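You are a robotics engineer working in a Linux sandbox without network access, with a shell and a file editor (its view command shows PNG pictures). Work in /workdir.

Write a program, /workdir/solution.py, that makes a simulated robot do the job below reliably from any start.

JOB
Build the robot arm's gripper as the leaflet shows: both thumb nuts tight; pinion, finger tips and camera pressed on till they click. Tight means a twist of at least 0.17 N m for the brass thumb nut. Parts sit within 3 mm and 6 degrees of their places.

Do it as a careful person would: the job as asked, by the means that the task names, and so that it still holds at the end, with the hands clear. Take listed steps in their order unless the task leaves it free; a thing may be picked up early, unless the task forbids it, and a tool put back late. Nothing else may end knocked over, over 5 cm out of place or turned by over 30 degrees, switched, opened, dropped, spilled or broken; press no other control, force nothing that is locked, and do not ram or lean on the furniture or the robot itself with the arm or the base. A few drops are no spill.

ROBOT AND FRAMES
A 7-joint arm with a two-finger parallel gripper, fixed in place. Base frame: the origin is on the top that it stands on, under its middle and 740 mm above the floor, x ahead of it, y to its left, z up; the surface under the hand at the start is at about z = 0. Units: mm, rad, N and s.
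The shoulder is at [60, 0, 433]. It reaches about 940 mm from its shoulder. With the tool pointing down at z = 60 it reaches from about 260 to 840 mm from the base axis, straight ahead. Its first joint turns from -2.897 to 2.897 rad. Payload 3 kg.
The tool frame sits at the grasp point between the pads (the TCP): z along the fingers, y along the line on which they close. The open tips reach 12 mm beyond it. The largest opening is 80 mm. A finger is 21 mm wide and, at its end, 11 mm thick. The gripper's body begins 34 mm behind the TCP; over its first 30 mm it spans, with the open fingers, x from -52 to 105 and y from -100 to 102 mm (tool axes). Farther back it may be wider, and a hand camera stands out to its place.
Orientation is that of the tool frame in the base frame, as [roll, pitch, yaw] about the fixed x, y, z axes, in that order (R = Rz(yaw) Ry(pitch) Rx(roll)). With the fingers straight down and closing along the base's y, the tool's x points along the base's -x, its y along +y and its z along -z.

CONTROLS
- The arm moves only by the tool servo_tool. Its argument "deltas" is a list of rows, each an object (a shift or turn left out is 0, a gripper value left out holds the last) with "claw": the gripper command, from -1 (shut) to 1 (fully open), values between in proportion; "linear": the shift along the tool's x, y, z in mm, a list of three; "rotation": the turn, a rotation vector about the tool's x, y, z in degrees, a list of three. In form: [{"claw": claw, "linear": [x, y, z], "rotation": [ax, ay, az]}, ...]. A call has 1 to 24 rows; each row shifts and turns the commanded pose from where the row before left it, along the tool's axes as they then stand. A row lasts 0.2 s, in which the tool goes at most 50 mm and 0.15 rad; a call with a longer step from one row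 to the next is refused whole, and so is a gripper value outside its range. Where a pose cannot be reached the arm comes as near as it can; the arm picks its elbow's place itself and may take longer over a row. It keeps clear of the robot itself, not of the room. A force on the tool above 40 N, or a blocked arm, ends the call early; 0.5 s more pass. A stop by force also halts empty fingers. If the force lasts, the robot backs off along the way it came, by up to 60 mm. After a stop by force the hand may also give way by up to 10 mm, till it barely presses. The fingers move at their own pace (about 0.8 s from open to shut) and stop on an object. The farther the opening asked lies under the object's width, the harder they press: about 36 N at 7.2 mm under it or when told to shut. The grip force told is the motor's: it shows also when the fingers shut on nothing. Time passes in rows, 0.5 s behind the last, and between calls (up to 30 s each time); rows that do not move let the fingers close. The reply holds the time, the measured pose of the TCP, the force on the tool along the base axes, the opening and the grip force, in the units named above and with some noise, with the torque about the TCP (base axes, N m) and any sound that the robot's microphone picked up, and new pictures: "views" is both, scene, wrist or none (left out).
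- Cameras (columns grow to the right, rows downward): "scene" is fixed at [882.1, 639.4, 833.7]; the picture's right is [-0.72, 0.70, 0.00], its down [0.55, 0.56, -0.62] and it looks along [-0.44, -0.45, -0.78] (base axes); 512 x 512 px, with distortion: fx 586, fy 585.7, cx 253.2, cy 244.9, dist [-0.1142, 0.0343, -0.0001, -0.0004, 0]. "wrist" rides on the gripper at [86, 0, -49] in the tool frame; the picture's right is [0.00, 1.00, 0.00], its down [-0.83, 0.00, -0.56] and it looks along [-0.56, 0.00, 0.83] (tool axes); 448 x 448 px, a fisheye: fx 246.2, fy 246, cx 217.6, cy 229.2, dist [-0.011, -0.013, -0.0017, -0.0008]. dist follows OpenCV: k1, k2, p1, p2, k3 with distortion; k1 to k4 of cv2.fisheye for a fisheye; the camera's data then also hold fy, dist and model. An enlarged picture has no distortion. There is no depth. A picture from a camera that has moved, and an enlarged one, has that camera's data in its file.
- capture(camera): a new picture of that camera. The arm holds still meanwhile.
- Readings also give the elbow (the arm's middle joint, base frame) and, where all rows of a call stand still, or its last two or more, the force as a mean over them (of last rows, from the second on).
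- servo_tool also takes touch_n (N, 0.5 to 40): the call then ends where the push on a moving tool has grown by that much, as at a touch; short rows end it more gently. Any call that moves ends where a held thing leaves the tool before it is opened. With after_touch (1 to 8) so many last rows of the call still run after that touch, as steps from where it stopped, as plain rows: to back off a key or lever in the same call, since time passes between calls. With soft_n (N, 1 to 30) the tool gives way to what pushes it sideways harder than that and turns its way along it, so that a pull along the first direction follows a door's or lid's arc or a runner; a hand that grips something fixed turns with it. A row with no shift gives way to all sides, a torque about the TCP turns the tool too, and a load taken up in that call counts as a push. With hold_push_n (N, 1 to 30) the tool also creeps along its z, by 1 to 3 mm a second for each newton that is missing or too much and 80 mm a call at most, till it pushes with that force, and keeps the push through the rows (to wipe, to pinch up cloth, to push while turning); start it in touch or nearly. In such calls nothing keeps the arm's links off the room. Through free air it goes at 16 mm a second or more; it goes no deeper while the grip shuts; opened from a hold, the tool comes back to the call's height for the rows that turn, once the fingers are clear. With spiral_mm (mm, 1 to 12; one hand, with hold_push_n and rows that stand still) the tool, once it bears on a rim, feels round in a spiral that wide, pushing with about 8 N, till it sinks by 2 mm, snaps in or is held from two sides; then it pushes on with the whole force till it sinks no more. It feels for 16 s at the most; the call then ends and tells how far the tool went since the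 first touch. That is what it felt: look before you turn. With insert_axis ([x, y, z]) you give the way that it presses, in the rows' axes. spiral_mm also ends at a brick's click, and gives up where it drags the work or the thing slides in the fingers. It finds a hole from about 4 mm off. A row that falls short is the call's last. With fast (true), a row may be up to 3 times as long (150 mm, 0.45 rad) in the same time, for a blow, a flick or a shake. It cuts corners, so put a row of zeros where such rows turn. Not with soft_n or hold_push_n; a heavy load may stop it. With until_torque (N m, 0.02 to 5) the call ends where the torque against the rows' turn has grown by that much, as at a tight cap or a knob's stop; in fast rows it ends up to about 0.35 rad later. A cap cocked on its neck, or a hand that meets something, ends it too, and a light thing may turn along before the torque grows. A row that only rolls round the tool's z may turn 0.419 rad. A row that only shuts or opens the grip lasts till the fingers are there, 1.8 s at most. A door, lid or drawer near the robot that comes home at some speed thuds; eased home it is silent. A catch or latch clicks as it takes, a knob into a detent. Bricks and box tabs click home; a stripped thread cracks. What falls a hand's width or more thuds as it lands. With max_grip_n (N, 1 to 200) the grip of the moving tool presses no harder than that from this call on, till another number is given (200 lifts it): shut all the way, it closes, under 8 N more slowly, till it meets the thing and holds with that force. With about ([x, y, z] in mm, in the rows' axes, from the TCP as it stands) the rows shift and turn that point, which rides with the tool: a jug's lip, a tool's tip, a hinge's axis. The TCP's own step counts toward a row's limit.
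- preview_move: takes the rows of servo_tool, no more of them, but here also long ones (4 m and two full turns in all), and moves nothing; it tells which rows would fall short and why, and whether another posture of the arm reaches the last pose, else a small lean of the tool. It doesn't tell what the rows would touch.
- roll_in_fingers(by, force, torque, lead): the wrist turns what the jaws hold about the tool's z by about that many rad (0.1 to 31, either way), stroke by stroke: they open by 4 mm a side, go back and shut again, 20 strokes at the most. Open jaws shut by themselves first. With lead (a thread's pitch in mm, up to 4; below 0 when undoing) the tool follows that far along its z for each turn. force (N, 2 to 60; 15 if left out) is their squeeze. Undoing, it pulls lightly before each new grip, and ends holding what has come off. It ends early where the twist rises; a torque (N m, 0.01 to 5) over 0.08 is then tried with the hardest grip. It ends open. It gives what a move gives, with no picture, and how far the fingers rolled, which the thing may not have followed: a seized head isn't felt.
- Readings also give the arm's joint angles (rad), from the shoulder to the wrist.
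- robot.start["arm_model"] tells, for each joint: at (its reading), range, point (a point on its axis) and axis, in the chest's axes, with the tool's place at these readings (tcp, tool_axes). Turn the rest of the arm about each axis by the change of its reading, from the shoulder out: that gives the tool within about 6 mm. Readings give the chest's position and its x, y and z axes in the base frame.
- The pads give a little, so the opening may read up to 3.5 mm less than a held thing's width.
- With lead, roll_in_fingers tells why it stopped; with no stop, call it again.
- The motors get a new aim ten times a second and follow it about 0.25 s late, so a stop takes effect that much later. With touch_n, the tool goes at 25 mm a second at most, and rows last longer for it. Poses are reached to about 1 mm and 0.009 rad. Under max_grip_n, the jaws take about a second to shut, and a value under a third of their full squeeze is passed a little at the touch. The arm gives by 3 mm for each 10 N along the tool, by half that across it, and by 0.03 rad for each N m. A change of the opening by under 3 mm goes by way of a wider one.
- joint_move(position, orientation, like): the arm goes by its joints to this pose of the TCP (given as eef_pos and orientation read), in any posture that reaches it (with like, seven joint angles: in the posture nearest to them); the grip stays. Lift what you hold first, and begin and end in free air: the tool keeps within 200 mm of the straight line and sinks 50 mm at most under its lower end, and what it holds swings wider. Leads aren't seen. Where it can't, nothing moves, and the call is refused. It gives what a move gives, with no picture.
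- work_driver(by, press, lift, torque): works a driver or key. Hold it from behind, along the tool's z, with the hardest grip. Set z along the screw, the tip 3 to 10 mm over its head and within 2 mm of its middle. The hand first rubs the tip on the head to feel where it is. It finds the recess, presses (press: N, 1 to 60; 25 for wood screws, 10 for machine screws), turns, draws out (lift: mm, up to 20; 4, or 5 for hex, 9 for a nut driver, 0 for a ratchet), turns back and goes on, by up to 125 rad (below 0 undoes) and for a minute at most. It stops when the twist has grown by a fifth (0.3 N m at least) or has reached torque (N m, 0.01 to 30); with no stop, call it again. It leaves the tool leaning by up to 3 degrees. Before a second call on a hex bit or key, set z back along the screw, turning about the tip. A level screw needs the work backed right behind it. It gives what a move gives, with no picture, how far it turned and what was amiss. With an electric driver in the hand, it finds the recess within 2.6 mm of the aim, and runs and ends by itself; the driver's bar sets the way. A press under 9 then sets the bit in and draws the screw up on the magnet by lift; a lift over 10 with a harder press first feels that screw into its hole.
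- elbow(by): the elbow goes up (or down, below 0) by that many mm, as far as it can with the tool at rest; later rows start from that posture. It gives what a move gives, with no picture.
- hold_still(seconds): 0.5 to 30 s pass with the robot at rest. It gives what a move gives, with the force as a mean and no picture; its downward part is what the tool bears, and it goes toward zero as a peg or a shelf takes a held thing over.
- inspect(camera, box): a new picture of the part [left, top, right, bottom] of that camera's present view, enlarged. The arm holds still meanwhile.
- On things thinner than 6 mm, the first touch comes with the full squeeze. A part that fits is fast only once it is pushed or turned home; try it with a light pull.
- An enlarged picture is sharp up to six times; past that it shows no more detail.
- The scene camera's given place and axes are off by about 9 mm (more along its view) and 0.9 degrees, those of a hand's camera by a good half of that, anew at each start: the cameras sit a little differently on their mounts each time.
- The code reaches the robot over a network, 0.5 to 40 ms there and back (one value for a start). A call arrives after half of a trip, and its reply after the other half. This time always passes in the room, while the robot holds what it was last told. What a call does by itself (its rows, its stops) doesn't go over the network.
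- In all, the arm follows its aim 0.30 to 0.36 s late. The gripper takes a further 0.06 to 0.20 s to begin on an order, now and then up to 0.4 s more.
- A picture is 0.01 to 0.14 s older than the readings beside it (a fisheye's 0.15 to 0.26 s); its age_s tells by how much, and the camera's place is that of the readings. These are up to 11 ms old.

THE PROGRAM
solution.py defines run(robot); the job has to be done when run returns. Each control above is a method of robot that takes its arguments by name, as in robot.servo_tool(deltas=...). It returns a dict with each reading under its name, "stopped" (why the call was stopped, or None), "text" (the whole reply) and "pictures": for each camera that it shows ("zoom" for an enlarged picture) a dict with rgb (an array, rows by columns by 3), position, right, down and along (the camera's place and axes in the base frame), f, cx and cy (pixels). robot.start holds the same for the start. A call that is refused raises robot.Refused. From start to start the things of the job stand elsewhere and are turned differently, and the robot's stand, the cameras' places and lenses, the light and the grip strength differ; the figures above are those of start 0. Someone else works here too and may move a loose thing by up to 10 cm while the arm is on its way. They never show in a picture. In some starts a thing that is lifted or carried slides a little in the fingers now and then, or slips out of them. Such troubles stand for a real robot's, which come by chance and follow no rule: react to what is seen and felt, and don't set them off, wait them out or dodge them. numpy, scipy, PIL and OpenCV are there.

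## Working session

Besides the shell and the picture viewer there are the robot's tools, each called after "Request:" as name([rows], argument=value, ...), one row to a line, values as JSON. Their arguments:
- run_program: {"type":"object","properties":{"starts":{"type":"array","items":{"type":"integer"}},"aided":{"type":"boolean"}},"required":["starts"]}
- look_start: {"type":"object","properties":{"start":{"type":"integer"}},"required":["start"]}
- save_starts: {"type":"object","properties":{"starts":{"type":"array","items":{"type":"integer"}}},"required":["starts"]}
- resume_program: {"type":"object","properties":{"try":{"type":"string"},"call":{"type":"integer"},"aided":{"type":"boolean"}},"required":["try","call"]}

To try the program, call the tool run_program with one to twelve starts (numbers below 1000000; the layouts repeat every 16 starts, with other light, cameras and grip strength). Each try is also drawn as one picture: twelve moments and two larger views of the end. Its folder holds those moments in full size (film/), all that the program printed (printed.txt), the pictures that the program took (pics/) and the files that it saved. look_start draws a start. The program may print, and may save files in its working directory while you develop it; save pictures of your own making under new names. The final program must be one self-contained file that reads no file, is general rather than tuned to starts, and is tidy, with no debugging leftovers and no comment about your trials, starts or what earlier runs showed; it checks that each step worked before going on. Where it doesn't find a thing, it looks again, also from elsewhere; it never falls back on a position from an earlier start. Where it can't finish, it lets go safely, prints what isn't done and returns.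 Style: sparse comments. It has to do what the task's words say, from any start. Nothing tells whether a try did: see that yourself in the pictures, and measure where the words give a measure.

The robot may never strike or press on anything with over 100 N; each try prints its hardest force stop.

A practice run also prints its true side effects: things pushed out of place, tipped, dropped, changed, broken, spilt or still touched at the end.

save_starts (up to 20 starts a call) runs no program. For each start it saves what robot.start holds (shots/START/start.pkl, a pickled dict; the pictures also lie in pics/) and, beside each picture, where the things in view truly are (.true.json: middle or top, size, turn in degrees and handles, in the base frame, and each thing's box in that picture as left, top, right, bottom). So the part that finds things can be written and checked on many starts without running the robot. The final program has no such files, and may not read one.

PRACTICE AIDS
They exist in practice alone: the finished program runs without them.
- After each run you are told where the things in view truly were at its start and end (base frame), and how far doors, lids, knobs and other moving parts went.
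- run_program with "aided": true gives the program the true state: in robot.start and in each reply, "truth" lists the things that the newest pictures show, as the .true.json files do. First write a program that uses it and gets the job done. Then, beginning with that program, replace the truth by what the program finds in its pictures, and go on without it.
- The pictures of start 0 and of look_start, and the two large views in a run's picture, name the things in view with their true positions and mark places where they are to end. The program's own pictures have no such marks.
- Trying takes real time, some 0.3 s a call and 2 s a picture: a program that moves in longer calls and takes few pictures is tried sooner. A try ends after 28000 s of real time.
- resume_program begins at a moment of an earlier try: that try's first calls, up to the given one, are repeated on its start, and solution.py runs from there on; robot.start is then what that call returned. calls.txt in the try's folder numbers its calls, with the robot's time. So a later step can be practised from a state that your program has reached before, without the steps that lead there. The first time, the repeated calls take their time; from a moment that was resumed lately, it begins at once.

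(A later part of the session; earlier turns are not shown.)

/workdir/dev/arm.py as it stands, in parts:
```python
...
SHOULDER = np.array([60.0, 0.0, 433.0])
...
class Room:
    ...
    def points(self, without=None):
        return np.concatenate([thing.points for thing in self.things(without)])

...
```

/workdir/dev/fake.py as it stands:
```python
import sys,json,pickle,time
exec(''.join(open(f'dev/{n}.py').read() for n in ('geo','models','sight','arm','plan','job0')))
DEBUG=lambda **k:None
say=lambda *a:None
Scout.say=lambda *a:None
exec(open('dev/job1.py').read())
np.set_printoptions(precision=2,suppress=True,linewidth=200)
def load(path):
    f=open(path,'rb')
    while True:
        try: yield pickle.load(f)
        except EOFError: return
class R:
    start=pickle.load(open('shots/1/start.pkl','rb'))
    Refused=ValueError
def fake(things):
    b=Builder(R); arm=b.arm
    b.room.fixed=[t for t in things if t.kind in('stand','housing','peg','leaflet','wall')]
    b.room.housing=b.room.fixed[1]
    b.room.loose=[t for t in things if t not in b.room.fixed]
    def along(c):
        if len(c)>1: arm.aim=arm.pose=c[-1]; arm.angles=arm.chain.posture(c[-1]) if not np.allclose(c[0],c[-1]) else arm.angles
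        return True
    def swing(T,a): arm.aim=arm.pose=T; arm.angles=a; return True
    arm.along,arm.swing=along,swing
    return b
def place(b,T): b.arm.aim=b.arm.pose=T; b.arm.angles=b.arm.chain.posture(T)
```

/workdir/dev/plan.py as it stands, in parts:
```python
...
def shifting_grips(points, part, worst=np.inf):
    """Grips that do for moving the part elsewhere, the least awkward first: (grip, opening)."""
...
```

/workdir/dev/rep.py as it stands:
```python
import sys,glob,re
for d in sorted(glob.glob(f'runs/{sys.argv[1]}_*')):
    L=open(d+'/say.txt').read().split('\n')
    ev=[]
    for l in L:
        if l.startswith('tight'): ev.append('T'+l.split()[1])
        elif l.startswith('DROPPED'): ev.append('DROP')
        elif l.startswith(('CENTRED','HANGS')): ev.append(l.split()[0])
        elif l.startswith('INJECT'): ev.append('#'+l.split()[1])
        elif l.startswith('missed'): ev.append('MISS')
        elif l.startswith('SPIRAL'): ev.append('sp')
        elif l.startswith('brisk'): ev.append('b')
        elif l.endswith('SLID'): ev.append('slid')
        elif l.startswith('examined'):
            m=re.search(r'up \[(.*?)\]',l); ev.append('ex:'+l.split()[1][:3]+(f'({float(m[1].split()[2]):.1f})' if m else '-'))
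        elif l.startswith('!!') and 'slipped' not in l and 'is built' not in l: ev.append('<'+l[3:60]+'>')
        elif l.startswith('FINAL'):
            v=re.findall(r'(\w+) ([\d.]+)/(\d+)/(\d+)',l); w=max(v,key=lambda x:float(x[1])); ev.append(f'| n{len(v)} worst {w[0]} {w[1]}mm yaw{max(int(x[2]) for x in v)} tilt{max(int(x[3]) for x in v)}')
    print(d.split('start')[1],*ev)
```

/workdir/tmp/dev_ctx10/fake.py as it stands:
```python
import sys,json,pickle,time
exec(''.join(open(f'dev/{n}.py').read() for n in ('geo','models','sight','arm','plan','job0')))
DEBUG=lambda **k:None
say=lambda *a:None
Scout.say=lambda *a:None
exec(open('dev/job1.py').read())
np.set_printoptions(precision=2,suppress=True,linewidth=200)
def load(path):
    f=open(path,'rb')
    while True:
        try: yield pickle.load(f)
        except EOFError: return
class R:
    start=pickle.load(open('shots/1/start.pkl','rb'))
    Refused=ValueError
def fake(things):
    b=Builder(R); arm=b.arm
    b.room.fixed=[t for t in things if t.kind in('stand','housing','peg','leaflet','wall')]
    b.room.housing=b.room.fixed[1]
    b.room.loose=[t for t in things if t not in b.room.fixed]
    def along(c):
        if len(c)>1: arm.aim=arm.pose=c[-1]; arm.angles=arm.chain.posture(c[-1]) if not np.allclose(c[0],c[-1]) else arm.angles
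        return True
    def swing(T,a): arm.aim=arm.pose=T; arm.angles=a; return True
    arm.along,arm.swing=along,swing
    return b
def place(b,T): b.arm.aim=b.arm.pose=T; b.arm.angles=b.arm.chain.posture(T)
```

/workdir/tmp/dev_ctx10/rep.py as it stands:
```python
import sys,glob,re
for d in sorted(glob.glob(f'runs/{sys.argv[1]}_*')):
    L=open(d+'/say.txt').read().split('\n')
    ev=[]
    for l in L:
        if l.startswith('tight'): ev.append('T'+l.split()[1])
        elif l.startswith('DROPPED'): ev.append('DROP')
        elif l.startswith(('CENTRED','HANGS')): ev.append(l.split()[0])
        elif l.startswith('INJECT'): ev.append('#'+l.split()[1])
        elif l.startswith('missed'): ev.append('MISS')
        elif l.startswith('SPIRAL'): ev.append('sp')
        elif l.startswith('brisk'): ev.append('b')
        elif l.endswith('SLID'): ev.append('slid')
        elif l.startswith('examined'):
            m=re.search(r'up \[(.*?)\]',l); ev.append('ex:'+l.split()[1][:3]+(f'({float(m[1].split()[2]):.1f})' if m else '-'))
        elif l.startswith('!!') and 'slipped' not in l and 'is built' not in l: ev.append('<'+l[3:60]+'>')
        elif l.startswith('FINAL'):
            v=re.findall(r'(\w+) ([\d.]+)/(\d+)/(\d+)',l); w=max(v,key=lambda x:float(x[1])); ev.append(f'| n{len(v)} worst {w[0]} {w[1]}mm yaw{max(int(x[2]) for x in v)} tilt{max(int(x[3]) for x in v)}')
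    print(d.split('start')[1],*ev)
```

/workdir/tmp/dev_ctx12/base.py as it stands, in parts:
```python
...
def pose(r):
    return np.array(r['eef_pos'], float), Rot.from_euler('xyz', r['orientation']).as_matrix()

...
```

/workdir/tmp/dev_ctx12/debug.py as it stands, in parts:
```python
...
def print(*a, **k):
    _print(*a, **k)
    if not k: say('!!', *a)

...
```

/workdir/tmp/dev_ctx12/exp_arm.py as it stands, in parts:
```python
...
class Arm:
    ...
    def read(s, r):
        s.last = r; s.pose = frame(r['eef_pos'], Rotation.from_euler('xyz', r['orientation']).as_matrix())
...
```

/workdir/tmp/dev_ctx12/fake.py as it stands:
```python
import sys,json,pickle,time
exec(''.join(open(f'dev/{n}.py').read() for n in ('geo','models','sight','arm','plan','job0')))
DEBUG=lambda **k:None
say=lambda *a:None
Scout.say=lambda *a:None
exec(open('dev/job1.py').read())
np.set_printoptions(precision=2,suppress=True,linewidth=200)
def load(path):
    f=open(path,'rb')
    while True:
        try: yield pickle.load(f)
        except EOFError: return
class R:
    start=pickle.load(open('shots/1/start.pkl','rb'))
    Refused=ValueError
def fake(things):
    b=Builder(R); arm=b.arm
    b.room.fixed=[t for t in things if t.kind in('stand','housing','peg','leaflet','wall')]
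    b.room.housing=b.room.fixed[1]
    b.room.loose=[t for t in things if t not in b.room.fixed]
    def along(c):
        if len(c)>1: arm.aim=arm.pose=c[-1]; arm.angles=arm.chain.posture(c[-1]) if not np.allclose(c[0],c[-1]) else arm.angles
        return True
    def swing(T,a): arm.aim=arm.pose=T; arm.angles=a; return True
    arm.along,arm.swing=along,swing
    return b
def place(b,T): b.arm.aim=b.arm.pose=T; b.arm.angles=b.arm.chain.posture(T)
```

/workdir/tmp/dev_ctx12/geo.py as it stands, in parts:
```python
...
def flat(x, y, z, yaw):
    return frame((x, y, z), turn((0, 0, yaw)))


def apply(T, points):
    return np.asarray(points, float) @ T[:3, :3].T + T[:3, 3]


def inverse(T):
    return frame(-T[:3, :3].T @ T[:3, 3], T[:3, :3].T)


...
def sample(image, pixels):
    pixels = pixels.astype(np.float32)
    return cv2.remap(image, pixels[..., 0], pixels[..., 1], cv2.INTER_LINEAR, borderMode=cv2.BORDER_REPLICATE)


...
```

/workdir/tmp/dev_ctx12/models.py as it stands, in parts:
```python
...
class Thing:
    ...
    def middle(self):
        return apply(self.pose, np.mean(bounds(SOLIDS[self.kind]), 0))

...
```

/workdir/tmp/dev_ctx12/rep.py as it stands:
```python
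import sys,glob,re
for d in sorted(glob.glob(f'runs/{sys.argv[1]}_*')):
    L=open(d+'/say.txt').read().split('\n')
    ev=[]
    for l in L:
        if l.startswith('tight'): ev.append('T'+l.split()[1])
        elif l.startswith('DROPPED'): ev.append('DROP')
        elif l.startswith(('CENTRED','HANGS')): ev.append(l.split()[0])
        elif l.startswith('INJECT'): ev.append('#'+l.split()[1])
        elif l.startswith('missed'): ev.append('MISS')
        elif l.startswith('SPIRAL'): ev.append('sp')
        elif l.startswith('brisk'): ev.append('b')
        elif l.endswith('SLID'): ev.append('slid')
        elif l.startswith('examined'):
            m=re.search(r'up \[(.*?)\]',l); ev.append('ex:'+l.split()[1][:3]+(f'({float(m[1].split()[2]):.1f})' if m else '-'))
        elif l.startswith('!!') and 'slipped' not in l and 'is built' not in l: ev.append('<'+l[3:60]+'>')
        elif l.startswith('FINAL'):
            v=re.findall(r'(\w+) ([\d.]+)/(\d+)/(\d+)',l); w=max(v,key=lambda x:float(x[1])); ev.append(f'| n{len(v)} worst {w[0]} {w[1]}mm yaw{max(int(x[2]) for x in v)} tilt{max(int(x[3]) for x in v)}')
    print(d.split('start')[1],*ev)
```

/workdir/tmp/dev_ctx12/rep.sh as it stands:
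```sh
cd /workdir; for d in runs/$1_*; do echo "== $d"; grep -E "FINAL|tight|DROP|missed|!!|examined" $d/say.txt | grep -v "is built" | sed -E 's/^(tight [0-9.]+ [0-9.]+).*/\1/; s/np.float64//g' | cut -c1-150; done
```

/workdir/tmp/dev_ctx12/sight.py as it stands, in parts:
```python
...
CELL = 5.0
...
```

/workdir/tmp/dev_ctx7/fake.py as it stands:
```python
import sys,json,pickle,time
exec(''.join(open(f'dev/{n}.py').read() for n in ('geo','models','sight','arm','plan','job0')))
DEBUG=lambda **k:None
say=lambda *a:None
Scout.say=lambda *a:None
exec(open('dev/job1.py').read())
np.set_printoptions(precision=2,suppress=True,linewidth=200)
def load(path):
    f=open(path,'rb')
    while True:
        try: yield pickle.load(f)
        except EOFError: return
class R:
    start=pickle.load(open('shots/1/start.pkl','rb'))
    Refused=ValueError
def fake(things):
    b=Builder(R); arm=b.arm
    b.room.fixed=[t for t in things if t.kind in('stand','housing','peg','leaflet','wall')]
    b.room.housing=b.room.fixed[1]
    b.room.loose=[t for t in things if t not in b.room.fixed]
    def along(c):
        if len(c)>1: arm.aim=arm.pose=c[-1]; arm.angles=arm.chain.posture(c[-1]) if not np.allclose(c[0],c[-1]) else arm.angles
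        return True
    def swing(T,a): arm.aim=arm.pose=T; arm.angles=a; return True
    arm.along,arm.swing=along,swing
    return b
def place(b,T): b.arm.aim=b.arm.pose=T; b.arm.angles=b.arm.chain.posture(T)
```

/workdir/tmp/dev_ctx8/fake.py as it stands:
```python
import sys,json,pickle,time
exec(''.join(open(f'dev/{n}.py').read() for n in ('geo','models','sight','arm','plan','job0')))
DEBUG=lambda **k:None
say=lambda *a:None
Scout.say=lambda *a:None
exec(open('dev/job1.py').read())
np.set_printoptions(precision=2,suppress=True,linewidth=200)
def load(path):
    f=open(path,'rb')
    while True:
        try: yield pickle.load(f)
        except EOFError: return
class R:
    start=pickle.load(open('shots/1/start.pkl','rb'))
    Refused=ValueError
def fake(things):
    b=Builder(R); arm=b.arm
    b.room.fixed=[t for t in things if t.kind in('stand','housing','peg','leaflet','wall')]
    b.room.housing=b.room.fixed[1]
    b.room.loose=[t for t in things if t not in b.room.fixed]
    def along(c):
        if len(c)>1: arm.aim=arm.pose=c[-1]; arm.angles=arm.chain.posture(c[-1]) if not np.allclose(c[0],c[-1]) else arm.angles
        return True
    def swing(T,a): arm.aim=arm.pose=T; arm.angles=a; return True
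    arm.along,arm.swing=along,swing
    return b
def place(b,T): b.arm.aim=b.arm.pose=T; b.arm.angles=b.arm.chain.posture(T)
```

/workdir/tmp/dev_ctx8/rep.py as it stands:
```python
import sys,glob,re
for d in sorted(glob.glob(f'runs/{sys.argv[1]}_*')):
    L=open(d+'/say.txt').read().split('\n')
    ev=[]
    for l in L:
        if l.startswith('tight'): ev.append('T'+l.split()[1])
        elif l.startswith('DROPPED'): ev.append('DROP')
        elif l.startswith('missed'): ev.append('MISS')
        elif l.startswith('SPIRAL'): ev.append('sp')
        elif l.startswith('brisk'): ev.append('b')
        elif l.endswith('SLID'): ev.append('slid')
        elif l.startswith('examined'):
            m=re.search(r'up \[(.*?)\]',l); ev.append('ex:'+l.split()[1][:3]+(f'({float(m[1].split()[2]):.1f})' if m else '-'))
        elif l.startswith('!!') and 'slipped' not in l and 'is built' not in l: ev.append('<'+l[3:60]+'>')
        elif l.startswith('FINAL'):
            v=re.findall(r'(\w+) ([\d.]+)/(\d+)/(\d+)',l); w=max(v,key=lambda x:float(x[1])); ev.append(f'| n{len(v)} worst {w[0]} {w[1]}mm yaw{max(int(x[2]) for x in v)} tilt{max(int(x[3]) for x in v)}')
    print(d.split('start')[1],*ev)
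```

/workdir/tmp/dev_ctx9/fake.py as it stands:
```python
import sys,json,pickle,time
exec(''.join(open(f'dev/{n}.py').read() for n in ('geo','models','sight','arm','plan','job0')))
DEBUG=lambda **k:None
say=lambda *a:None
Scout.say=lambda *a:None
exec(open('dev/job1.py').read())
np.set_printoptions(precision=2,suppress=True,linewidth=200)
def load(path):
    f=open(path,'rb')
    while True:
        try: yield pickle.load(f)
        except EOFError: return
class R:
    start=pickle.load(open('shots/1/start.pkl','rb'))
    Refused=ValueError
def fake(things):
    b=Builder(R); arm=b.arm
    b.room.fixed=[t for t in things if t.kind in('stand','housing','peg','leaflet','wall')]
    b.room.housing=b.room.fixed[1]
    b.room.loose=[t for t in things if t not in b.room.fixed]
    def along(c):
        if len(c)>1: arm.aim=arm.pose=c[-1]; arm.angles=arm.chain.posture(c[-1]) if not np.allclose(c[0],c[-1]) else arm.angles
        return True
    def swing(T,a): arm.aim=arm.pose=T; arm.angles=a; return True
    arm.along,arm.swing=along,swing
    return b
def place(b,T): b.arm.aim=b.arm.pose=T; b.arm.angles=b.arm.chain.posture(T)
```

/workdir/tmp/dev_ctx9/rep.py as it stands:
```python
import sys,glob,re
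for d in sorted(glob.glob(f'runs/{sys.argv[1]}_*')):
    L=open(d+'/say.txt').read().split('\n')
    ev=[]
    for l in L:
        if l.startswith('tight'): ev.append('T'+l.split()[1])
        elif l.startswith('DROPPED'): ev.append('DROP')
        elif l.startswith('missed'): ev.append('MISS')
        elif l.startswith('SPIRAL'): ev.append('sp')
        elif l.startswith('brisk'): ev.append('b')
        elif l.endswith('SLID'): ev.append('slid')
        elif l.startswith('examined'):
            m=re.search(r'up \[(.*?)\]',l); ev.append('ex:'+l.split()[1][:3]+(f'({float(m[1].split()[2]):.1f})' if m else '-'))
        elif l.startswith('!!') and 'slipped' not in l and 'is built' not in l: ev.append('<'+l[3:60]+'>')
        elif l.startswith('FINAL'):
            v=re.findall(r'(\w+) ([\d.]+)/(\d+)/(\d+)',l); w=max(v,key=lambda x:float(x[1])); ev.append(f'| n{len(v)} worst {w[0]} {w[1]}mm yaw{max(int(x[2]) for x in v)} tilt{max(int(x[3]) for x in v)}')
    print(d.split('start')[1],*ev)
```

Request:
run_program(starts=[360,361,362,363,364,365,366,367,368,369,370,371], aided=true)

```text
start 360: the program ran to its end; ended at 293 s after 231 calls; force stops 0; side effects: none; picture: runs/062_start360/film.png
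truly, at the start (base frame, mm): black gripper servo middle [553.0, 80.0, 23.0], turned -129.0 degrees; blue toothed jaw middle [339.0, 249.0, 29.0], turned 72.0 degrees; blue toothed jaw middle [860.0, 235.0, 29.0], turned 104.0 degrees; grey bridge plate middle [275.0, 79.0, 8.0], turned 118.0 degrees; orange pinion middle [700.0, 240.0, 6.0], turned -180.0 degrees; red finger tip middle [375.0, 159.0, 12.0], turned 48.0 degrees; red finger tip middle [243.0, 324.0, 12.0], turned 162.0 degrees; brass thumb nut middle [465.0, 313.0, 7.0], turned 29.0 degrees; brass thumb nut middle [401.0, 216.0, 7.0], turned 6.0 degrees; green camera middle [455.0, 79.0, 14.0], turned -21.0 degrees; leaflet middle [542.0, -124.0, 133.0], turned -171.0 degrees
truly, at the end (base frame, mm): black gripper servo middle [490.0, 190.0, 30.0], turned -180.0 degrees; blue toothed jaw middle [502.0, 201.0, 63.0], turned 0.0 degrees; blue toothed jaw middle [905.0, 258.0, 29.0], turned 92.0 degrees; grey bridge plate middle [275.0, 79.0, 8.0], turned 118.0 degrees; orange pinion middle [500.0, 190.0, 52.0], turned -157.0 degrees; red finger tip middle [375.0, 159.0, 12.0], turned 48.0 degrees; red finger tip middle [243.0, 324.0, 12.0], turned 162.0 degrees; brass thumb nut middle [465.0, 313.0, 7.0], turned 29.0 degrees; brass thumb nut middle [401.0, 216.0, 7.0], turned 6.0 degrees; green camera middle [455.0, 79.0, 14.0], turned -21.0 degrees; leaflet middle [542.0, -124.0, 133.0], turned -171.0 degrees
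Jaw 2: the jaw is not where it was seen.
Jaw 2: the hand cannot get at the jaw.
Jaw 2: the hand cannot get at the jaw.
Stopped: no loose jaw was found.
Not fitted: jaw 2, bridge plate, thumb nut 1, thumb nut 2, finger tip 1, finger tip 2, camera.

start 361: the program ran to its end; ended at 782 s after 471 calls; force stops 0; side effects: none; picture: runs/062_start361/film.png
truly, at the start (base frame, mm): black gripper servo middle [728.0, 74.0, 23.0], turned 68.0 degrees; blue toothed jaw middle [534.0, 269.0, 29.0], turned -67.0 degrees; blue toothed jaw middle [830.0, 208.0, 29.0], turned -86.0 degrees; grey bridge plate middle [375.0, 219.0, 8.0], turned -73.0 degrees; orange pinion middle [606.0, 79.0, 6.0], turned 164.0 degrees; red finger tip middle [597.0, 252.0, 12.0], turned 180.0 degrees; red finger tip middle [645.0, 143.0, 12.0], turned -64.0 degrees; brass thumb nut middle [417.0, 26.0, 7.0], turned 20.0 degrees; brass thumb nut middle [287.0, 310.0, 7.0], turned 165.0 degrees; green camera middle [440.0, 287.0, 14.0], turned -112.0 degrees; leaflet middle [543.0, -172.0, 133.0], turned -167.0 degrees
truly, at the end (base frame, mm): black gripper servo middle [490.0, 140.0, 30.0], turned 179.0 degrees; blue toothed jaw middle [503.0, 151.0, 63.0], turned 0.0 degrees; blue toothed jaw middle [498.0, 129.0, 63.0], turned -180.0 degrees; grey bridge plate middle [501.0, 140.0, 67.0], turned -180.0 degrees; red finger tip middle [538.0, 140.0, 90.0], turned -180.0 degrees; red finger tip middle [463.0, 140.0, 90.0], turned 0.0 degrees; brass thumb nut middle [500.0, 186.0, 71.0], turned 157.0 degrees; brass thumb nut middle [500.0, 94.0, 71.0], turned 136.0 degrees; green camera middle [550.0, 188.0, 48.0], turned -90.0 degrees; leaflet middle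 [543.0, -172.0, 133.0], turned -167.0 degrees
The gripper is built.

start 362: the program ran to its end; ended at 1016 s after 612 calls; force stops 0; side effects: none; picture: runs/062_start362/film.png
truly, at the start (base frame, mm): black gripper servo middle [656.0, 285.0, 23.0], turned -122.0 degrees; blue toothed jaw middle [405.0, 114.0, 29.0], turned 103.0 degrees; blue toothed jaw middle [733.0, 24.0, 29.0], turned -4.0 degrees; grey bridge plate middle [183.0, 137.0, 8.0], turned -37.0 degrees; orange pinion middle [679.0, 143.0, 6.0], turned 177.0 degrees; red finger tip middle [176.0, 234.0, 12.0], turned 119.0 degrees; red finger tip middle [441.0, 226.0, 12.0], turned -59.0 degrees; brass thumb nut middle [381.0, 284.0, 7.0], turned 41.0 degrees; brass thumb nut middle [352.0, 226.0, 7.0], turned -136.0 degrees; green camera middle [447.0, -17.0, 14.0], turned -62.0 degrees
truly, at the end (base frame, mm): black gripper servo middle [490.0, 140.0, 30.0], turned 179.0 degrees; blue toothed jaw middle [503.0, 151.0, 63.0], turned 1.0 degrees; blue toothed jaw middle [497.0, 129.0, 63.0], turned -180.0 degrees; grey bridge plate middle [500.0, 140.0, 67.0], turned 0.0 degrees; orange pinion middle [500.0, 140.0, 52.0], turned 179.0 degrees; red finger tip middle [461.0, 140.0, 90.0], turned 0.0 degrees; red finger tip middle [539.0, 140.0, 90.0], turned 0.0 degrees; brass thumb nut middle [500.0, 94.0, 71.0], turned -16.0 degrees; brass thumb nut middle [500.0, 186.0, 71.0], turned 26.0 degrees; green camera middle [550.0, 188.0, 48.0], turned 90.0 degrees; leaflet middle [424.0, -156.0, 133.0], turned 177.0 degrees
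Pinion: the pinion slipped out of the fingers.
Bridge plate: the bridge is not where it was seen.
The gripper is built.

start 363: the program ran to its end; ended at 1039 s after 655 calls; force stops 0; side effects: none; picture: runs/062_start363/film.png
truly, at the start (base frame, mm): black gripper servo middle [645.0, 110.0, 23.0], turned 141.0 degrees; blue toothed jaw middle [739.0, 322.0, 29.0], turned -18.0 degrees; blue toothed jaw middle [767.0, 103.0, 29.0], turned -28.0 degrees; grey bridge plate middle [185.0, 82.0, 8.0], turned -156.0 degrees; orange pinion middle [596.0, 340.0, 6.0], turned -16.0 degrees; red finger tip middle [340.0, 260.0, 12.0], turned 160.0 degrees; red finger tip middle [652.0, 190.0, 12.0], turned -48.0 degrees; brass thumb nut middle [242.0, 269.0, 7.0], turned 152.0 degrees; brass thumb nut middle [498.0, 303.0, 7.0], turned 77.0 degrees; green camera middle [387.0, 220.0, 14.0], turned 8.0 degrees; leaflet middle [527.0, -67.0, 133.0], turned -180.0 degrees
truly, at the end (base frame, mm): black gripper servo middle [490.0, 190.0, 30.0], turned 179.0 degrees; blue toothed jaw middle [497.0, 178.0, 63.0], turned -180.0 degrees; blue toothed jaw middle [503.0, 202.0, 63.0], turned 0.0 degrees; grey bridge plate middle [500.0, 191.0, 67.0], turned 0.0 degrees; red finger tip middle [462.0, 190.0, 90.0], turned 180.0 degrees; red finger tip middle [538.0, 190.0, 90.0], turned 0.0 degrees; brass thumb nut middle [500.0, 144.0, 71.0], turned 164.0 degrees; brass thumb nut middle [500.0, 236.0, 71.0], turned 161.0 degrees; green camera middle [550.0, 238.0, 48.0], turned 90.0 degrees; leaflet middle [527.0, -67.0, 133.0], turned -180.0 degrees
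Bridge plate: the fingers did not close on the bridge.
Bridge plate: the bridge slipped out of the fingers.
Bridge plate: the fingers did not close on the bridge.
Bridge plate: the bridge slipped out of the fingers.
Bridge plate: it does not sit right in the fingers.
The gripper is built.

start 364: the program ran to its end; ended at 826 s after 486 calls; force stops 0; side effects: none; picture: runs/062_start364/film.png
truly, at the start (base frame, mm): black gripper servo middle [640.0, 121.0, 23.0], turned -155.0 degrees; blue toothed jaw middle [747.0, 57.0, 29.0], turned 104.0 degrees; blue toothed jaw middle [758.0, 261.0, 29.0], turned -56.0 degrees; grey bridge plate middle [153.0, 122.0, 8.0], turned -85.0 degrees; orange pinion middle [579.0, 278.0, 6.0], turned 165.0 degrees; red finger tip middle [370.0, 154.0, 12.0], turned 142.0 degrees; red finger tip middle [432.0, 42.0, 12.0], turned -172.0 degrees; brass thumb nut middle [332.0, 201.0, 7.0], turned -17.0 degrees; brass thumb nut middle [347.0, 45.0, 7.0], turned -63.0 degrees; green camera middle [380.0, 237.0, 14.0], turned -140.0 degrees; leaflet middle [515.0, -139.0, 133.0], turned -179.0 degrees
truly, at the end (base frame, mm): black gripper servo middle [490.0, 140.0, 30.0], turned 179.0 degrees; blue toothed jaw middle [503.0, 151.0, 63.0], turned 0.0 degrees; blue toothed jaw middle [498.0, 128.0, 63.0], turned 180.0 degrees; grey bridge plate middle [501.0, 140.0, 67.0], turned 180.0 degrees; red finger tip middle [462.0, 140.0, 90.0], turned 180.0 degrees; red finger tip middle [538.0, 140.0, 90.0], turned 180.0 degrees; brass thumb nut middle [500.0, 186.0, 71.0], turned 138.0 degrees; brass thumb nut middle [500.0, 94.0, 71.0], turned 45.0 degrees; green camera middle [550.0,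 188.0, 48.0], turned 180.0 degrees; leaflet middle [515.0, -139.0, 133.0], turned -179.0 degrees
The gripper is built.

start 365: the program ran to its end; ended at 1003 s after 606 calls; force stops 0; side effects: none; picture: runs/062_start365/film.png
truly, at the start (base frame, mm): black gripper servo middle [477.0, -414.0, 23.0], turned 38.0 degrees; blue toothed jaw middle [220.0, -247.0, 29.0], turned -174.0 degrees; blue toothed jaw middle [252.0, -40.0, 29.0], turned 70.0 degrees; grey bridge plate middle [668.0, -409.0, 8.0], turned 19.0 degrees; orange pinion middle [286.0, -112.0, 6.0], turned -63.0 degrees; red finger tip middle [352.0, -377.0, 12.0], turned -16.0 degrees; red finger tip middle [477.0, -485.0, 12.0], turned -82.0 degrees; brass thumb nut middle [416.0, -161.0, 7.0], turned 143.0 degrees; brass thumb nut middle [666.0, -516.0, 7.0], turned 144.0 degrees; green camera middle [530.0, -281.0, 14.0], turned -156.0 degrees
truly, at the end (base frame, mm): black gripper servo middle [403.0, -318.0, 30.0], turned -45.0 degrees; blue toothed jaw middle [386.0, -318.0, 63.0], turned 135.0 degrees; blue toothed jaw middle [406.0, -305.0, 63.0], turned -45.0 degrees; grey bridge plate middle [396.0, -311.0, 67.0], turned -45.0 degrees; orange pinion middle [396.0, -311.0, 52.0], turned -90.0 degrees; red finger tip middle [370.0, -284.0, 90.0], turned -45.0 degrees; red finger tip middle [423.0, -338.0, 90.0], turned -45.0 degrees; brass thumb nut middle [363.0, -344.0, 71.0], turned -169.0 degrees; brass thumb nut middle [428.0, -279.0, 71.0], turned -85.0 degrees; green camera middle [327.0, -310.0, 48.0], turned 45.0 degrees; leaflet middle [557.0, -65.0, 133.0], turned -50.0 degrees
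Bridge plate: it does not sit right in the fingers.
Thumb nut 2: the nut is not where it was seen.
The gripper is built.

start 366: the program ran to its end; ended at 947 s after 578 calls; force stops 0; side effects: none; picture: runs/062_start366/film.png
truly, at the start (base frame, mm): black gripper servo middle [636.0, 317.0, 23.0], turned -13.0 degrees; blue toothed jaw middle [735.0, 84.0, 29.0], turned -24.0 degrees; blue toothed jaw middle [467.0, 290.0, 29.0], turned -26.0 degrees; grey bridge plate middle [158.0, 179.0, 8.0], turned -145.0 degrees; orange pinion middle [753.0, 214.0, 6.0], turned 113.0 degrees; red finger tip middle [251.0, 347.0, 12.0], turned 43.0 degrees; red finger tip middle [228.0, 270.0, 12.0], turned 170.0 degrees; brass thumb nut middle [379.0, 90.0, 7.0], turned 125.0 degrees; brass thumb nut middle [316.0, 280.0, 7.0], turned 146.0 degrees; green camera middle [313.0, 164.0, 14.0], turned 159.0 degrees
truly, at the end (base frame, mm): black gripper servo middle [490.0, 190.0, 30.0], turned 179.0 degrees; blue toothed jaw middle [498.0, 179.0, 63.0], turned -180.0 degrees; blue toothed jaw middle [503.0, 202.0, 63.0], turned 0.0 degrees; grey bridge plate middle [500.0, 190.0, 67.0], turned -180.0 degrees; red finger tip middle [538.0, 190.0, 90.0], turned 0.0 degrees; red finger tip middle [462.0, 190.0, 90.0], turned -180.0 degrees; brass thumb nut middle [500.0, 236.0, 71.0], turned -147.0 degrees; brass thumb nut middle [500.0, 144.0, 71.0], turned 130.0 degrees; green camera middle [550.0, 238.0, 48.0], turned 180.0 degrees; leaflet middle [563.0, -111.0, 133.0], turned 174.0 degrees
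Servo: the servo slipped out of the fingers.
Bridge plate: the fingers did not close on the bridge.
Camera: it does not sit right in the fingers.
The gripper is built.

start 367: the program ran to its end; ended at 1196 s after 689 calls; force stops 0; side effects: none; picture: runs/062_start367/film.png
truly, at the start (base frame, mm): black gripper servo middle [100.0, 371.0, 23.0], turned 63.0 degrees; blue toothed jaw middle [402.0, 749.0, 29.0], turned 179.0 degrees; blue toothed jaw middle [536.0, 661.0, 29.0], turned -165.0 degrees; grey bridge plate middle [221.0, 303.0, 8.0], turned -83.0 degrees; orange pinion middle [307.0, 581.0, 6.0], turned 71.0 degrees; red finger tip middle [337.0, 399.0, 12.0], turned 131.0 degrees; red finger tip middle [261.0, 131.0, 12.0], turned -31.0 degrees; brass thumb nut middle [-48.0, 295.0, 7.0], turned 63.0 degrees; brass thumb nut middle [29.0, 337.0, 7.0], turned -124.0 degrees; green camera middle [123.0, 267.0, 14.0], turned -8.0 degrees
truly, at the end (base frame, mm): black gripper servo middle [247.0, 445.0, 30.0], turned -135.0 degrees; blue toothed jaw middle [247.0, 462.0, 63.0], turned 45.0 degrees; blue toothed jaw middle [261.0, 443.0, 63.0], turned -135.0 degrees; grey bridge plate middle [254.0, 452.0, 67.0], turned -135.0 degrees; red finger tip middle [280.0, 479.0, 90.0], turned -135.0 degrees; red finger tip middle [227.0, 426.0, 90.0], turned 45.0 degrees; brass thumb nut middle [287.0, 420.0, 71.0], turned 18.0 degrees; brass thumb nut middle [222.0, 485.0, 71.0], turned 22.0 degrees; green camera middle [256.0, 522.0, 48.0], turned -136.0 degrees; leaflet middle [529.0, 298.0, 133.0], turned -144.0 degrees
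Servo: the servo slipped out of the fingers.
Servo: the servo slipped out of the fingers.
Jaw 1: the jaw slipped out of the fingers.
The gripper is built.

start 368: the program ran to its end; ended at 879 s after 536 calls; force stops 0; side effects: none; picture: runs/062_start368/film.png
truly, at the start (base frame, mm): black gripper servo middle [559.0, 328.0, 23.0], turned 78.0 degrees; blue toothed jaw middle [782.0, 256.0, 29.0], turned 73.0 degrees; blue toothed jaw middle [328.0, 145.0, 29.0], turned 17.0 degrees; grey bridge plate middle [145.0, 198.0, 8.0], turned -3.0 degrees; orange pinion middle [502.0, 74.0, 6.0], turned -92.0 degrees; red finger tip middle [355.0, 291.0, 12.0], turned -165.0 degrees; red finger tip middle [402.0, 183.0, 12.0], turned 26.0 degrees; brass thumb nut middle [579.0, 264.0, 7.0], turned -120.0 degrees; brass thumb nut middle [372.0, 337.0, 7.0], turned 147.0 degrees; green camera middle [438.0, 314.0, 14.0], turned -22.0 degrees; leaflet middle [388.0, -107.0, 133.0], turned 180.0 degrees
truly, at the end (base frame, mm): black gripper servo middle [490.0, 190.0, 30.0], turned -180.0 degrees; blue toothed jaw middle [498.0, 178.0, 63.0], turned -180.0 degrees; blue toothed jaw middle [502.0, 202.0, 63.0], turned 0.0 degrees; grey bridge plate middle [501.0, 190.0, 67.0], turned 0.0 degrees; red finger tip middle [538.0, 190.0, 90.0], turned -180.0 degrees; red finger tip middle [463.0, 190.0, 90.0], turned 0.0 degrees; brass thumb nut middle [500.0, 144.0, 71.0], turned -48.0 degrees; brass thumb nut middle [500.0, 236.0, 71.0], turned -56.0 degrees; green camera middle [550.0, 238.0, 48.0], turned -90.0 degrees; leaflet middle [388.0, -107.0, 133.0], turned 180.0 degrees
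The gripper is built.

start 369: the program ran to its end; ended at 951 s after 568 calls; force stops 0; side effects: none; picture: runs/062_start369/film.png
truly, at the start (base frame, mm): black gripper servo middle [629.0, 198.0, 23.0], turned -66.0 degrees; blue toothed jaw middle [624.0, 276.0, 29.0], turned -165.0 degrees; blue toothed jaw middle [525.0, 61.0, 29.0], turned 50.0 degrees; grey bridge plate middle [372.0, 101.0, 8.0], turned 71.0 degrees; orange pinion middle [322.0, 245.0, 6.0], turned -60.0 degrees; red finger tip middle [235.0, 109.0, 12.0], turned 112.0 degrees; red finger tip middle [340.0, 344.0, 12.0], turned -149.0 degrees; brass thumb nut middle [544.0, 228.0, 8.0], turned 107.0 degrees; brass thumb nut middle [399.0, 275.0, 7.0], turned -107.0 degrees; green camera middle [250.0, 218.0, 14.0], turned 18.0 degrees
truly, at the end (base frame, mm): black gripper servo middle [440.0, 190.0, 30.0], turned 180.0 degrees; blue toothed jaw middle [453.0, 202.0, 63.0], turned 0.0 degrees; blue toothed jaw middle [447.0, 179.0, 63.0], turned 180.0 degrees; grey bridge plate middle [450.0, 190.0, 67.0], turned 0.0 degrees; red finger tip middle [411.0, 191.0, 90.0], turned 0.0 degrees; red finger tip middle [488.0, 190.0, 90.0], turned -180.0 degrees; brass thumb nut middle [450.0, 144.0, 71.0], turned -87.0 degrees; brass thumb nut middle [450.0, 236.0, 71.0], turned -23.0 degrees; green camera middle [500.0, 238.0, 48.0], turned -90.0 degrees; leaflet middle [434.0, -116.0, 133.0], turned 177.0 degrees
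Camera: it does not sit right in the fingers.
The gripper is built.

start 370: the program ran to its end; ended at 788 s after 469 calls; force stops 0; side effects: none; picture: runs/062_start370/film.png
truly, at the start (base frame, mm): black gripper servo middle [275.0, 6.0, 23.0], turned -16.0 degrees; blue toothed jaw middle [424.0, 48.0, 29.0], turned -73.0 degrees; blue toothed jaw middle [501.0, 116.0, 29.0], turned -42.0 degrees; grey bridge plate middle [548.0, 506.0, 8.0], turned 74.0 degrees; orange pinion middle [561.0, 226.0, 6.0], turned 172.0 degrees; red finger tip middle [552.0, 155.0, 12.0], turned 26.0 degrees; red finger tip middle [649.0, 411.0, 12.0], turned 97.0 degrees; brass thumb nut middle [625.0, 272.0, 7.0], turned -178.0 degrees; brass thumb nut middle [310.0, 318.0, 7.0], turned -21.0 degrees; green camera middle [581.0, 291.0, 14.0], turned -131.0 degrees; leaflet middle [223.0, 470.0, 133.0], turned 41.0 degrees
truly, at the end (base frame, mm): black gripper servo middle [460.0, 262.0, 30.0], turned 45.0 degrees; blue toothed jaw middle [460.0, 245.0, 63.0], turned -134.0 degrees; blue toothed jaw middle [447.0, 264.0, 63.0], turned 45.0 degrees; grey bridge plate middle [453.0, 254.0, 67.0], turned 45.0 degrees; red finger tip middle [426.0, 228.0, 90.0], turned 45.0 degrees; red finger tip middle [480.0, 281.0, 90.0], turned 45.0 degrees; brass thumb nut middle [485.0, 222.0, 71.0], turned -35.0 degrees; brass thumb nut middle [420.0, 287.0, 71.0], turned 11.0 degrees; green camera middle [451.0, 185.0, 48.0], turned 135.0 degrees; leaflet middle [223.0, 470.0, 133.0], turned 41.0 degrees
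The gripper is built.

start 371: the program ran to its end; ended at 1039 s after 616 calls; force stops 0; side effects: none; picture: runs/062_start371/film.png
truly, at the start (base frame, mm): black gripper servo middle [493.0, -200.0, 23.0], turned -26.0 degrees; blue toothed jaw middle [673.0, -553.0, 29.0], turned 127.0 degrees; blue toothed jaw middle [476.0, -452.0, 29.0], turned 86.0 degrees; grey bridge plate middle [237.0, -139.0, 8.0], turned 120.0 degrees; orange pinion middle [645.0, -401.0, 6.0], turned -179.0 degrees; red finger tip middle [497.0, -366.0, 12.0], turned 46.0 degrees; red finger tip middle [255.0, 31.0, 12.0], turned -39.0 degrees; brass thumb nut middle [394.0, -184.0, 8.0], turned 153.0 degrees; brass thumb nut middle [327.0, -143.0, 7.0], turned 84.0 degrees; green camera middle [435.0, -74.0, 14.0], turned -35.0 degrees
truly, at the end (base frame, mm): black gripper servo middle [410.0, -283.0, 30.0], turned 135.0 degrees; blue toothed jaw middle [408.0, -296.0, 63.0], turned 135.0 degrees; blue toothed jaw middle [427.0, -284.0, 63.0], turned -45.0 degrees; grey bridge plate middle [417.0, -291.0, 67.0], turned 135.0 degrees; red finger tip middle [444.0, -317.0, 90.0], turned -45.0 degrees; red finger tip middle [391.0, -263.0, 90.0], turned -45.0 degrees; brass thumb nut middle [385.0, -322.0, 71.0], turned -109.0 degrees; brass thumb nut middle [450.0, -257.0, 71.0], turned -137.0 degrees; green camera middle [486.0, -291.0, 48.0], turned -45.0 degrees; leaflet middle [213.0, -469.0, 133.0], turned 132.0 degrees
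Pinion: the pinion is not where it was seen.
Jaw 2: it does not sit right in the fingers.
The gripper is built.
```

```bash
cd /workdir; python3 dev/rep.py 062; sed 's/np.float64//g' runs/062_start360/say.txt | sed -n '/== jaw 2/,$p' | cut -c1-200
```

```text
360 <Jaw 2: the jaw is not where it was seen.> CENTRED <Jaw 2: the hand cannot get at the jaw.> CENTRED <Jaw 2: the hand cannot get at the jaw.> ex:jaw- <Stopped: no loose jaw was found.> <Not fitted: jaw 2, bridge plate, thumb nut 1, thumb nut 2>
361 T0.277 T0.253 | n10 worst nut 1.1mm yaw1 tilt0
362 DROP ex:pin(1.0) <Bridge plate: the bridge is not where it was seen.> slid T0.250 T0.243 | n10 worst tip 1.0mm yaw1 tilt0
363 MISS <Bridge plate: the fingers did not close on the bridge.> ex:bri(1.0) DROP ex:bri(1.0) MISS <Bridge plate: the fingers did not close on the bridge.> ex:bri(1.0) DROP ex:bri(1.0) slid <Bridge plate: it does not sit right in the fingers.> ex:bri(1.0) T0.210 T0.223 | n10 worst nut 1.3mm yaw1 tilt0
364 T0.283 T0.250 | n10 worst nut 1.0mm yaw1 tilt0
365 <Bridge plate: it does not sit right in the fingers.> T0.260 <Thumb nut 2: the nut is not where it was seen.> T0.260 | n10 worst nut 1.2mm yaw0 tilt0
366 DROP ex:ser(1.0) MISS <Bridge plate: the fingers did not close on the bridge.> ex:bri(1.0) T0.243 T0.240 slid <Camera: it does not sit right in the fingers.> | n10 worst nut 0.9mm yaw1 tilt0
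367 DROP ex:ser(0.0) DROP ex:ser(-0.0) ex:ser(1.0) DROP ex:jaw(-0.0) ex:jaw(1.0) ex:jaw(1.0) ex:jaw(1.0) T0.260 T0.270 sp slid | n10 worst tip 1.4mm yaw1 tilt0
368 T0.243 T0.223 | n10 worst nut 1.3mm yaw0 tilt0
369 slid slid T0.247 T0.247 b <Camera: it does not sit right in the fingers.> | n10 worst tip 1.4mm yaw0 tilt0
370 T0.267 T0.283 | n10 worst jaw 1.1mm yaw1 tilt0
371 slid <Pinion: the pinion is not where it was seen.> HANGS <Jaw 2: it does not sit right in the fingers.> ex:jaw(1.0) CENTRED T0.293 T0.243 b | n10 worst bri 1.1mm yaw0 tilt0
== jaw 2 200.2
located jaw [859.5 235.3] 104 0.77 0.94
shift jaw ((0, 0, 26.5), 0.65, 0, 0)
close [0. 0.] 0.0 0.0
!! Jaw 2: the jaw is not where it was seen.
located jaw [904.8 257.9] 92 0.67 0.89
CENTRED 238.3 [38.2  0.3 78. ] F [-1.   3.8  0.2] w 9.3
make room nut 408 False
make room camera 440 False
make room nut 474 False
!! Jaw 2: the hand cannot get at the jaw.
located jaw [904.9 257.5] 92 0.65 0.88
CENTRED 259.0 [37.8 -0.2 79. ] F [-0.1  0.1 -0.1] w 9.0
make room nut 408 False
make room camera 440 False
make room nut 474 False
!! Jaw 2: the hand cannot get at the jaw.
examined jaw nothing 3
!! Stopped: no loose jaw was found.
!! Not fitted: jaw 2, bridge plate, thumb nut 1, thumb nut 2, finger tip 1, finger tip 2, camera.
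```

View /workdir/runs/062_start360/film.png

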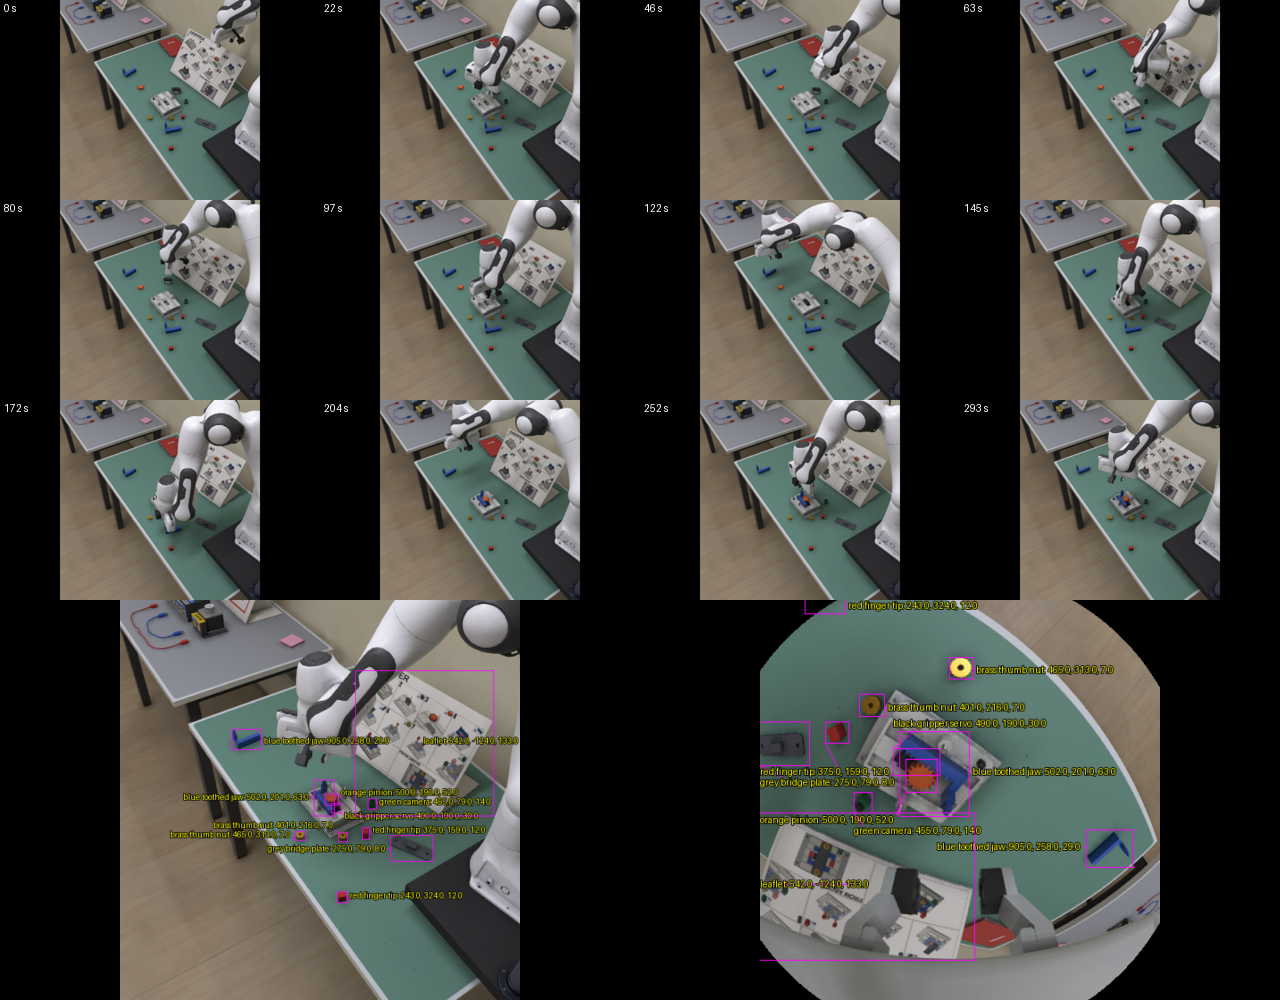

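```bash
cd /workdir; cat dev/t_dry.py | head -50; grep -h -B3 -A2 "not where it was seen" runs/0[456]*/say.txt | grep "located" | awk '{print}' | cut -c1-60 | head -70
```

```text
# dry run of all planning with a kinematic arm: python t_dry.py jitter seed layouts...
exec(open('dev/fake.py').read())
LAY=pickle.load(open('dev/layouts.pkl','rb'))
def dry(i,jit,seed):
    rng=np.random.default_rng(seed*100+i); d=LAY[i]; notes=[]
    housing=Thing('housing',d['H']); leaflet=Thing('leaflet',d['L'])
    back=apply(inverse(housing.pose),leaflet.pose[:3,3])[1]
    b=Builder(R); arm=b.arm; room=b.room; room.housing=housing
    room.fixed+=[housing,Thing('peg',d['H']),leaflet,Thing('wall',housing.pose@flat(0,back,0,np.pi*(back>0)))]
    room.loose=[Thing(*p[:2]) for p in d['parts']]
    room.bare=cv2.morphologyEx(d['bare'].astype(np.uint8),cv2.MORPH_CLOSE,np.ones((41,41),np.uint8))>0
    for p in room.loose:
        p.pose=shifted(p.pose,(*rng.normal(0,.7,2),0))@flat(0,0,0,rng.normal(0,.02))
        if rng.random()<jit:
            tree=cKDTree(room.points(p)[:,:2])
            for _ in range(50):
                a=rng.uniform(0,6.28); q=Thing(p.kind,shifted(p.pose,rng.uniform(40,100)*np.array([np.cos(a),np.sin(a),0]))@flat(0,0,0,rng.uniform(-.5,.5)))
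                if tree.query(q.points[:,:2])[0].min()>15 and 230<np.hypot(*q.middle[:2])<860 and sample(room.bare.astype(np.float32),q.points[None,::10,:2]/CELL+220).min()>.5:
                    p.pose=q.pose; break
    def go(T,a=None):
        a=arm.chain.posture(T) if a is None else a
        if a is None: notes.append(f'UNREACH{T[:3,3].round()}')
        else: arm.angles=a
        arm.aim=arm.pose=T.copy(); return True
    arm.follow=lambda poses,**k: go(poses[-1])
    arm.swing=go
    arm.settle=go; arm.ease_off=lambda:None
    def grip(o,f=200): arm.width=o if o>0 else b.next_width
    arm.grip=grip
    class V: pass
    def look(p,h): v=V(); v.pose=arm.pose@arm.mount; return v
    arm.look=look
    def look_closer(part,*a):
        if not b.go_and_look(part.middle,100,230,part=part): notes.append(f'NOVIEW {part.kind}{part.middle.round()}')
        return part
    b.look_closer=b.examine=look_closer
    b.survey=lambda *a:None
    b.confirm=lambda p:None
    def size_up(part,g): b.grip,b.held=g,Thing(part.kind,inverse(g.square))
    b.size_up=size_up
    pick=b.pick
    def pick2(part,g,o):
        b.next_width=g.width-1; ok=pick(part,g,o)
        notes.append((part.kind[:3] if ok else 'x')+('' if g in GRIPS[part.kind] else '*')); return ok
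    b.pick=pick2
    locate=b.locate
    def locate2(kind):
        if sum('cannot get' in n for n in notes)>2: raise GiveUp('stuck')
        return locate(kind)
    b.locate=locate2
located nut [398.9 274.6] -7 0.93 1.0
located nut [456.8 274. ] 0 0.93 0.73
located nut [543.6 228.3] 4 0.72 0.82
located pinion [579.1 277.6] 8 0.84 1.0
located pinion [516.2 303.1] 9 0.83 0.91
located jaw [374.6 575.5] -124 0.72 0.95
located jaw [422.  614.7] -123 0.77 0.94
located jaw [ 219.5 -246.8] -174 0.72 0.95
located jaw [ 207.9 -306.5] -149 0.65 0.95
located bridge [124.5 326.4] 92 0.8 0.82
located bridge [ 46.  346.5] 91 0.84 0.86
located nut [ -0.  300.6] 4 0.91 1.0
located nut [-46.1 343.5] 7 0.95 0.78
located bridge [145.5 197.4] -4 0.7 0.85
located tip [381.5  53.7] -7 0.9 1.0
located tip [438.8  42.3] 22 0.77 1.0
located nut [329.3 181.5] 0 0.92 1.0
located nut [297.1 233.4] -4 0.91 0.66
located bridge [374.1  24.3] 147 0.87 0.93
located bridge [335.9  65.6] 146 0.62 0.62
located jaw [676.  225.4] -86 0.75 0.88
located jaw [639.7 296.4] -88 0.65 0.77
located jaw [767.3 103.3] -28 0.8 0.87
located jaw [842.7  44.7] -32 0.63 0.98
located jaw [682.5 189.3] -125 0.79 0.89
located jaw [737.2 135.8] -119 0.83 0.99
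located pinion [606.  79.] 6 0.86 0.98
located pinion [620.2   0.7] 4 0.88 0.94
located bridge [152.9 122.2] 95 0.86 0.82
located bridge [118.4  73.2] 101 0.54 0.94
located jaw [501.1 115.6] -42 0.79 0.92
located jaw [442.   95.9] -51 0.66 0.92
located pinion [ 285.8 -111.7] 5 0.84 0.98
located pinion [ 350.6 -118.4] 5 0.85 0.81
located pinion [306.9 580.9] 4 0.86 1.0
located pinion [365.1 608.8] 7 0.85 0.92
located bridge [249.9 250. ] 25 0.8 0.75
located bridge [301.2 243.7] 25 0.69 0.58
located tip [ 810.4 -152.7] 124 0.92 1.0
located tip [ 836. -242.] 158 0.61 1.0
located pinion [700.3 240.2] 0 0.84 0.96
located pinion [747.1 279.1] -2 0.79 0.82
located jaw [624.2 276. ] -165 0.77 0.92
located jaw [587.6 316.8] -173 0.71 0.84
located nut [ 327.1 -143. ] 4 0.93 0.98
located nut [ 386.9 -104.9] -4 0.95 0.71
located jaw [380.3 258.6] 139 0.79 0.93
located jaw [433.6 269.8] 128 0.67 0.77
located camera [122.9 266.5] 82 0.69 1.0
located camera [189.4 298.6] 6 0.71 0.92
located tip [578.2 223.7] 71 0.91 1.0
located tip [564.5 168.3] 31 0.79 1.0
located nut [622.7 200. ] -7 0.92 1.0
located nut [620.2 143.9] 7 0.9 0.71
located nut [ 247.  -160.6] 4 0.59 1.0
located jaw [859.5 235.3] 104 0.77 0.94
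located jaw [904.8 257.9] 92 0.67 0.89
located bridge [269.8 222.9] 33 0.8 0.94
located bridge [224.5 152.3] 33 0.71 0.91
located nut [ 550.4 -425.4] 8 0.92 0.98
located nut [ 579.5 -467.9] -7 0.93 0.72
located pinion [ 645.6 -400.9] 1 0.84 0.99
located pinion [ 729.4 -393.7] 4 0.82 0.89
```

```bash
cd /workdir; cat > tmp/mc.py <<'EOF'
exec(open('dev/fake.py').read())
LAY=pickle.load(open('dev/layouts.pkl','rb'))
rng=np.random.default_rng(0); tot=0; out=[]
for i in map(int,sys.argv[1:]):
    d=LAY[i]; housing=Thing('housing',d['H']); leaflet=Thing('leaflet',d['L'])
    back=apply(inverse(housing.pose),leaflet.pose[:3,3])[1]
    room=Room(); room.housing=housing
    room.fixed+=[housing,Thing('peg',d['H']),leaflet,Thing('wall',housing.pose@flat(0,back,0,np.pi*(back>0)))]
    room.loose=[Thing(*p[:2]) for p in d['parts']]
    bare=cv2.morphologyEx(d['bare'].astype(np.uint8),cv2.MORPH_CLOSE,np.ones((41,41),np.uint8))>0
    for p in room.loose:
        r=np.linalg.norm(p.middle[:2]-SHOULDER[:2])
        if r<730: continue
        pts=room.points(p); tree=cKDTree(pts[:,:2]); n=0; bad=[]
        for _ in range(300):
            a=rng.uniform(0,6.28); q=Thing(p.kind,flat(*p.middle[:2]+rng.uniform(50,100)*np.array([np.cos(a),np.sin(a)]),0,rng.uniform(-.5,.5))@flat(*-p.middle[:2],0,0)@p.pose)
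            if tree.query(q.points[:,:2])[0].min()>15 and sample(bare.astype(np.float32),q.points[None,::10,:2]/CELL+220).min()>.5:
                n+=1
                rq=np.linalg.norm(q.middle[:2]-SHOULDER[:2])
                if rq>790 and not any(True for _ in islice(shifting_grips(pts,q),1)):
                    bad.append(round(np.linalg.norm(q.points-SHOULDER,axis=1).min())); out.append((i,q.kind,q.pose))
                if n==30: break
        print(i,p.kind,round(r),n,len(bad),sorted(bad),flush=True)
pickle.dump(out,open(f'tmp/far{sys.argv[1]}.pkl','wb'))
EOF
export OMP_NUM_THREADS=1; timeout 550 python3 tmp/mc.py 0 1 2 3 4 5 6 7 > tmp/a0.txt & timeout 550 python3 tmp/mc.py 8 9 10 11 12 13 14 15 > tmp/a1.txt; wait; cat tmp/a0.txt tmp/a1.txt
```

```text
0 jaw 766 30 2 [920, 924]
3 jaw 825 30 8 [932, 936, 937, 942, 946, 952, 955, 955]
4 jaw 794 30 7 [916, 926, 929, 932, 934, 940, 944]
6 tip 766 30 0 []
7 jaw 749 30 0 []
8 jaw 834 30 12 [927, 939, 943, 956, 958, 961, 969, 969, 977, 977, 980, 985]
9 jaw 797 30 2 [944, 948]
11 jaw 752 30 0 []
12 jaw 745 30 0 []
13 bridge 733 30 0 []
13 nut 796 30 8 [938, 946, 947, 949, 950, 961, 971, 972]
15 jaw 823 30 12 [924, 925, 928, 938, 945, 946, 947, 952, 964, 974, 976, 986]
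15 jaw 814 30 2 [934, 960]
```

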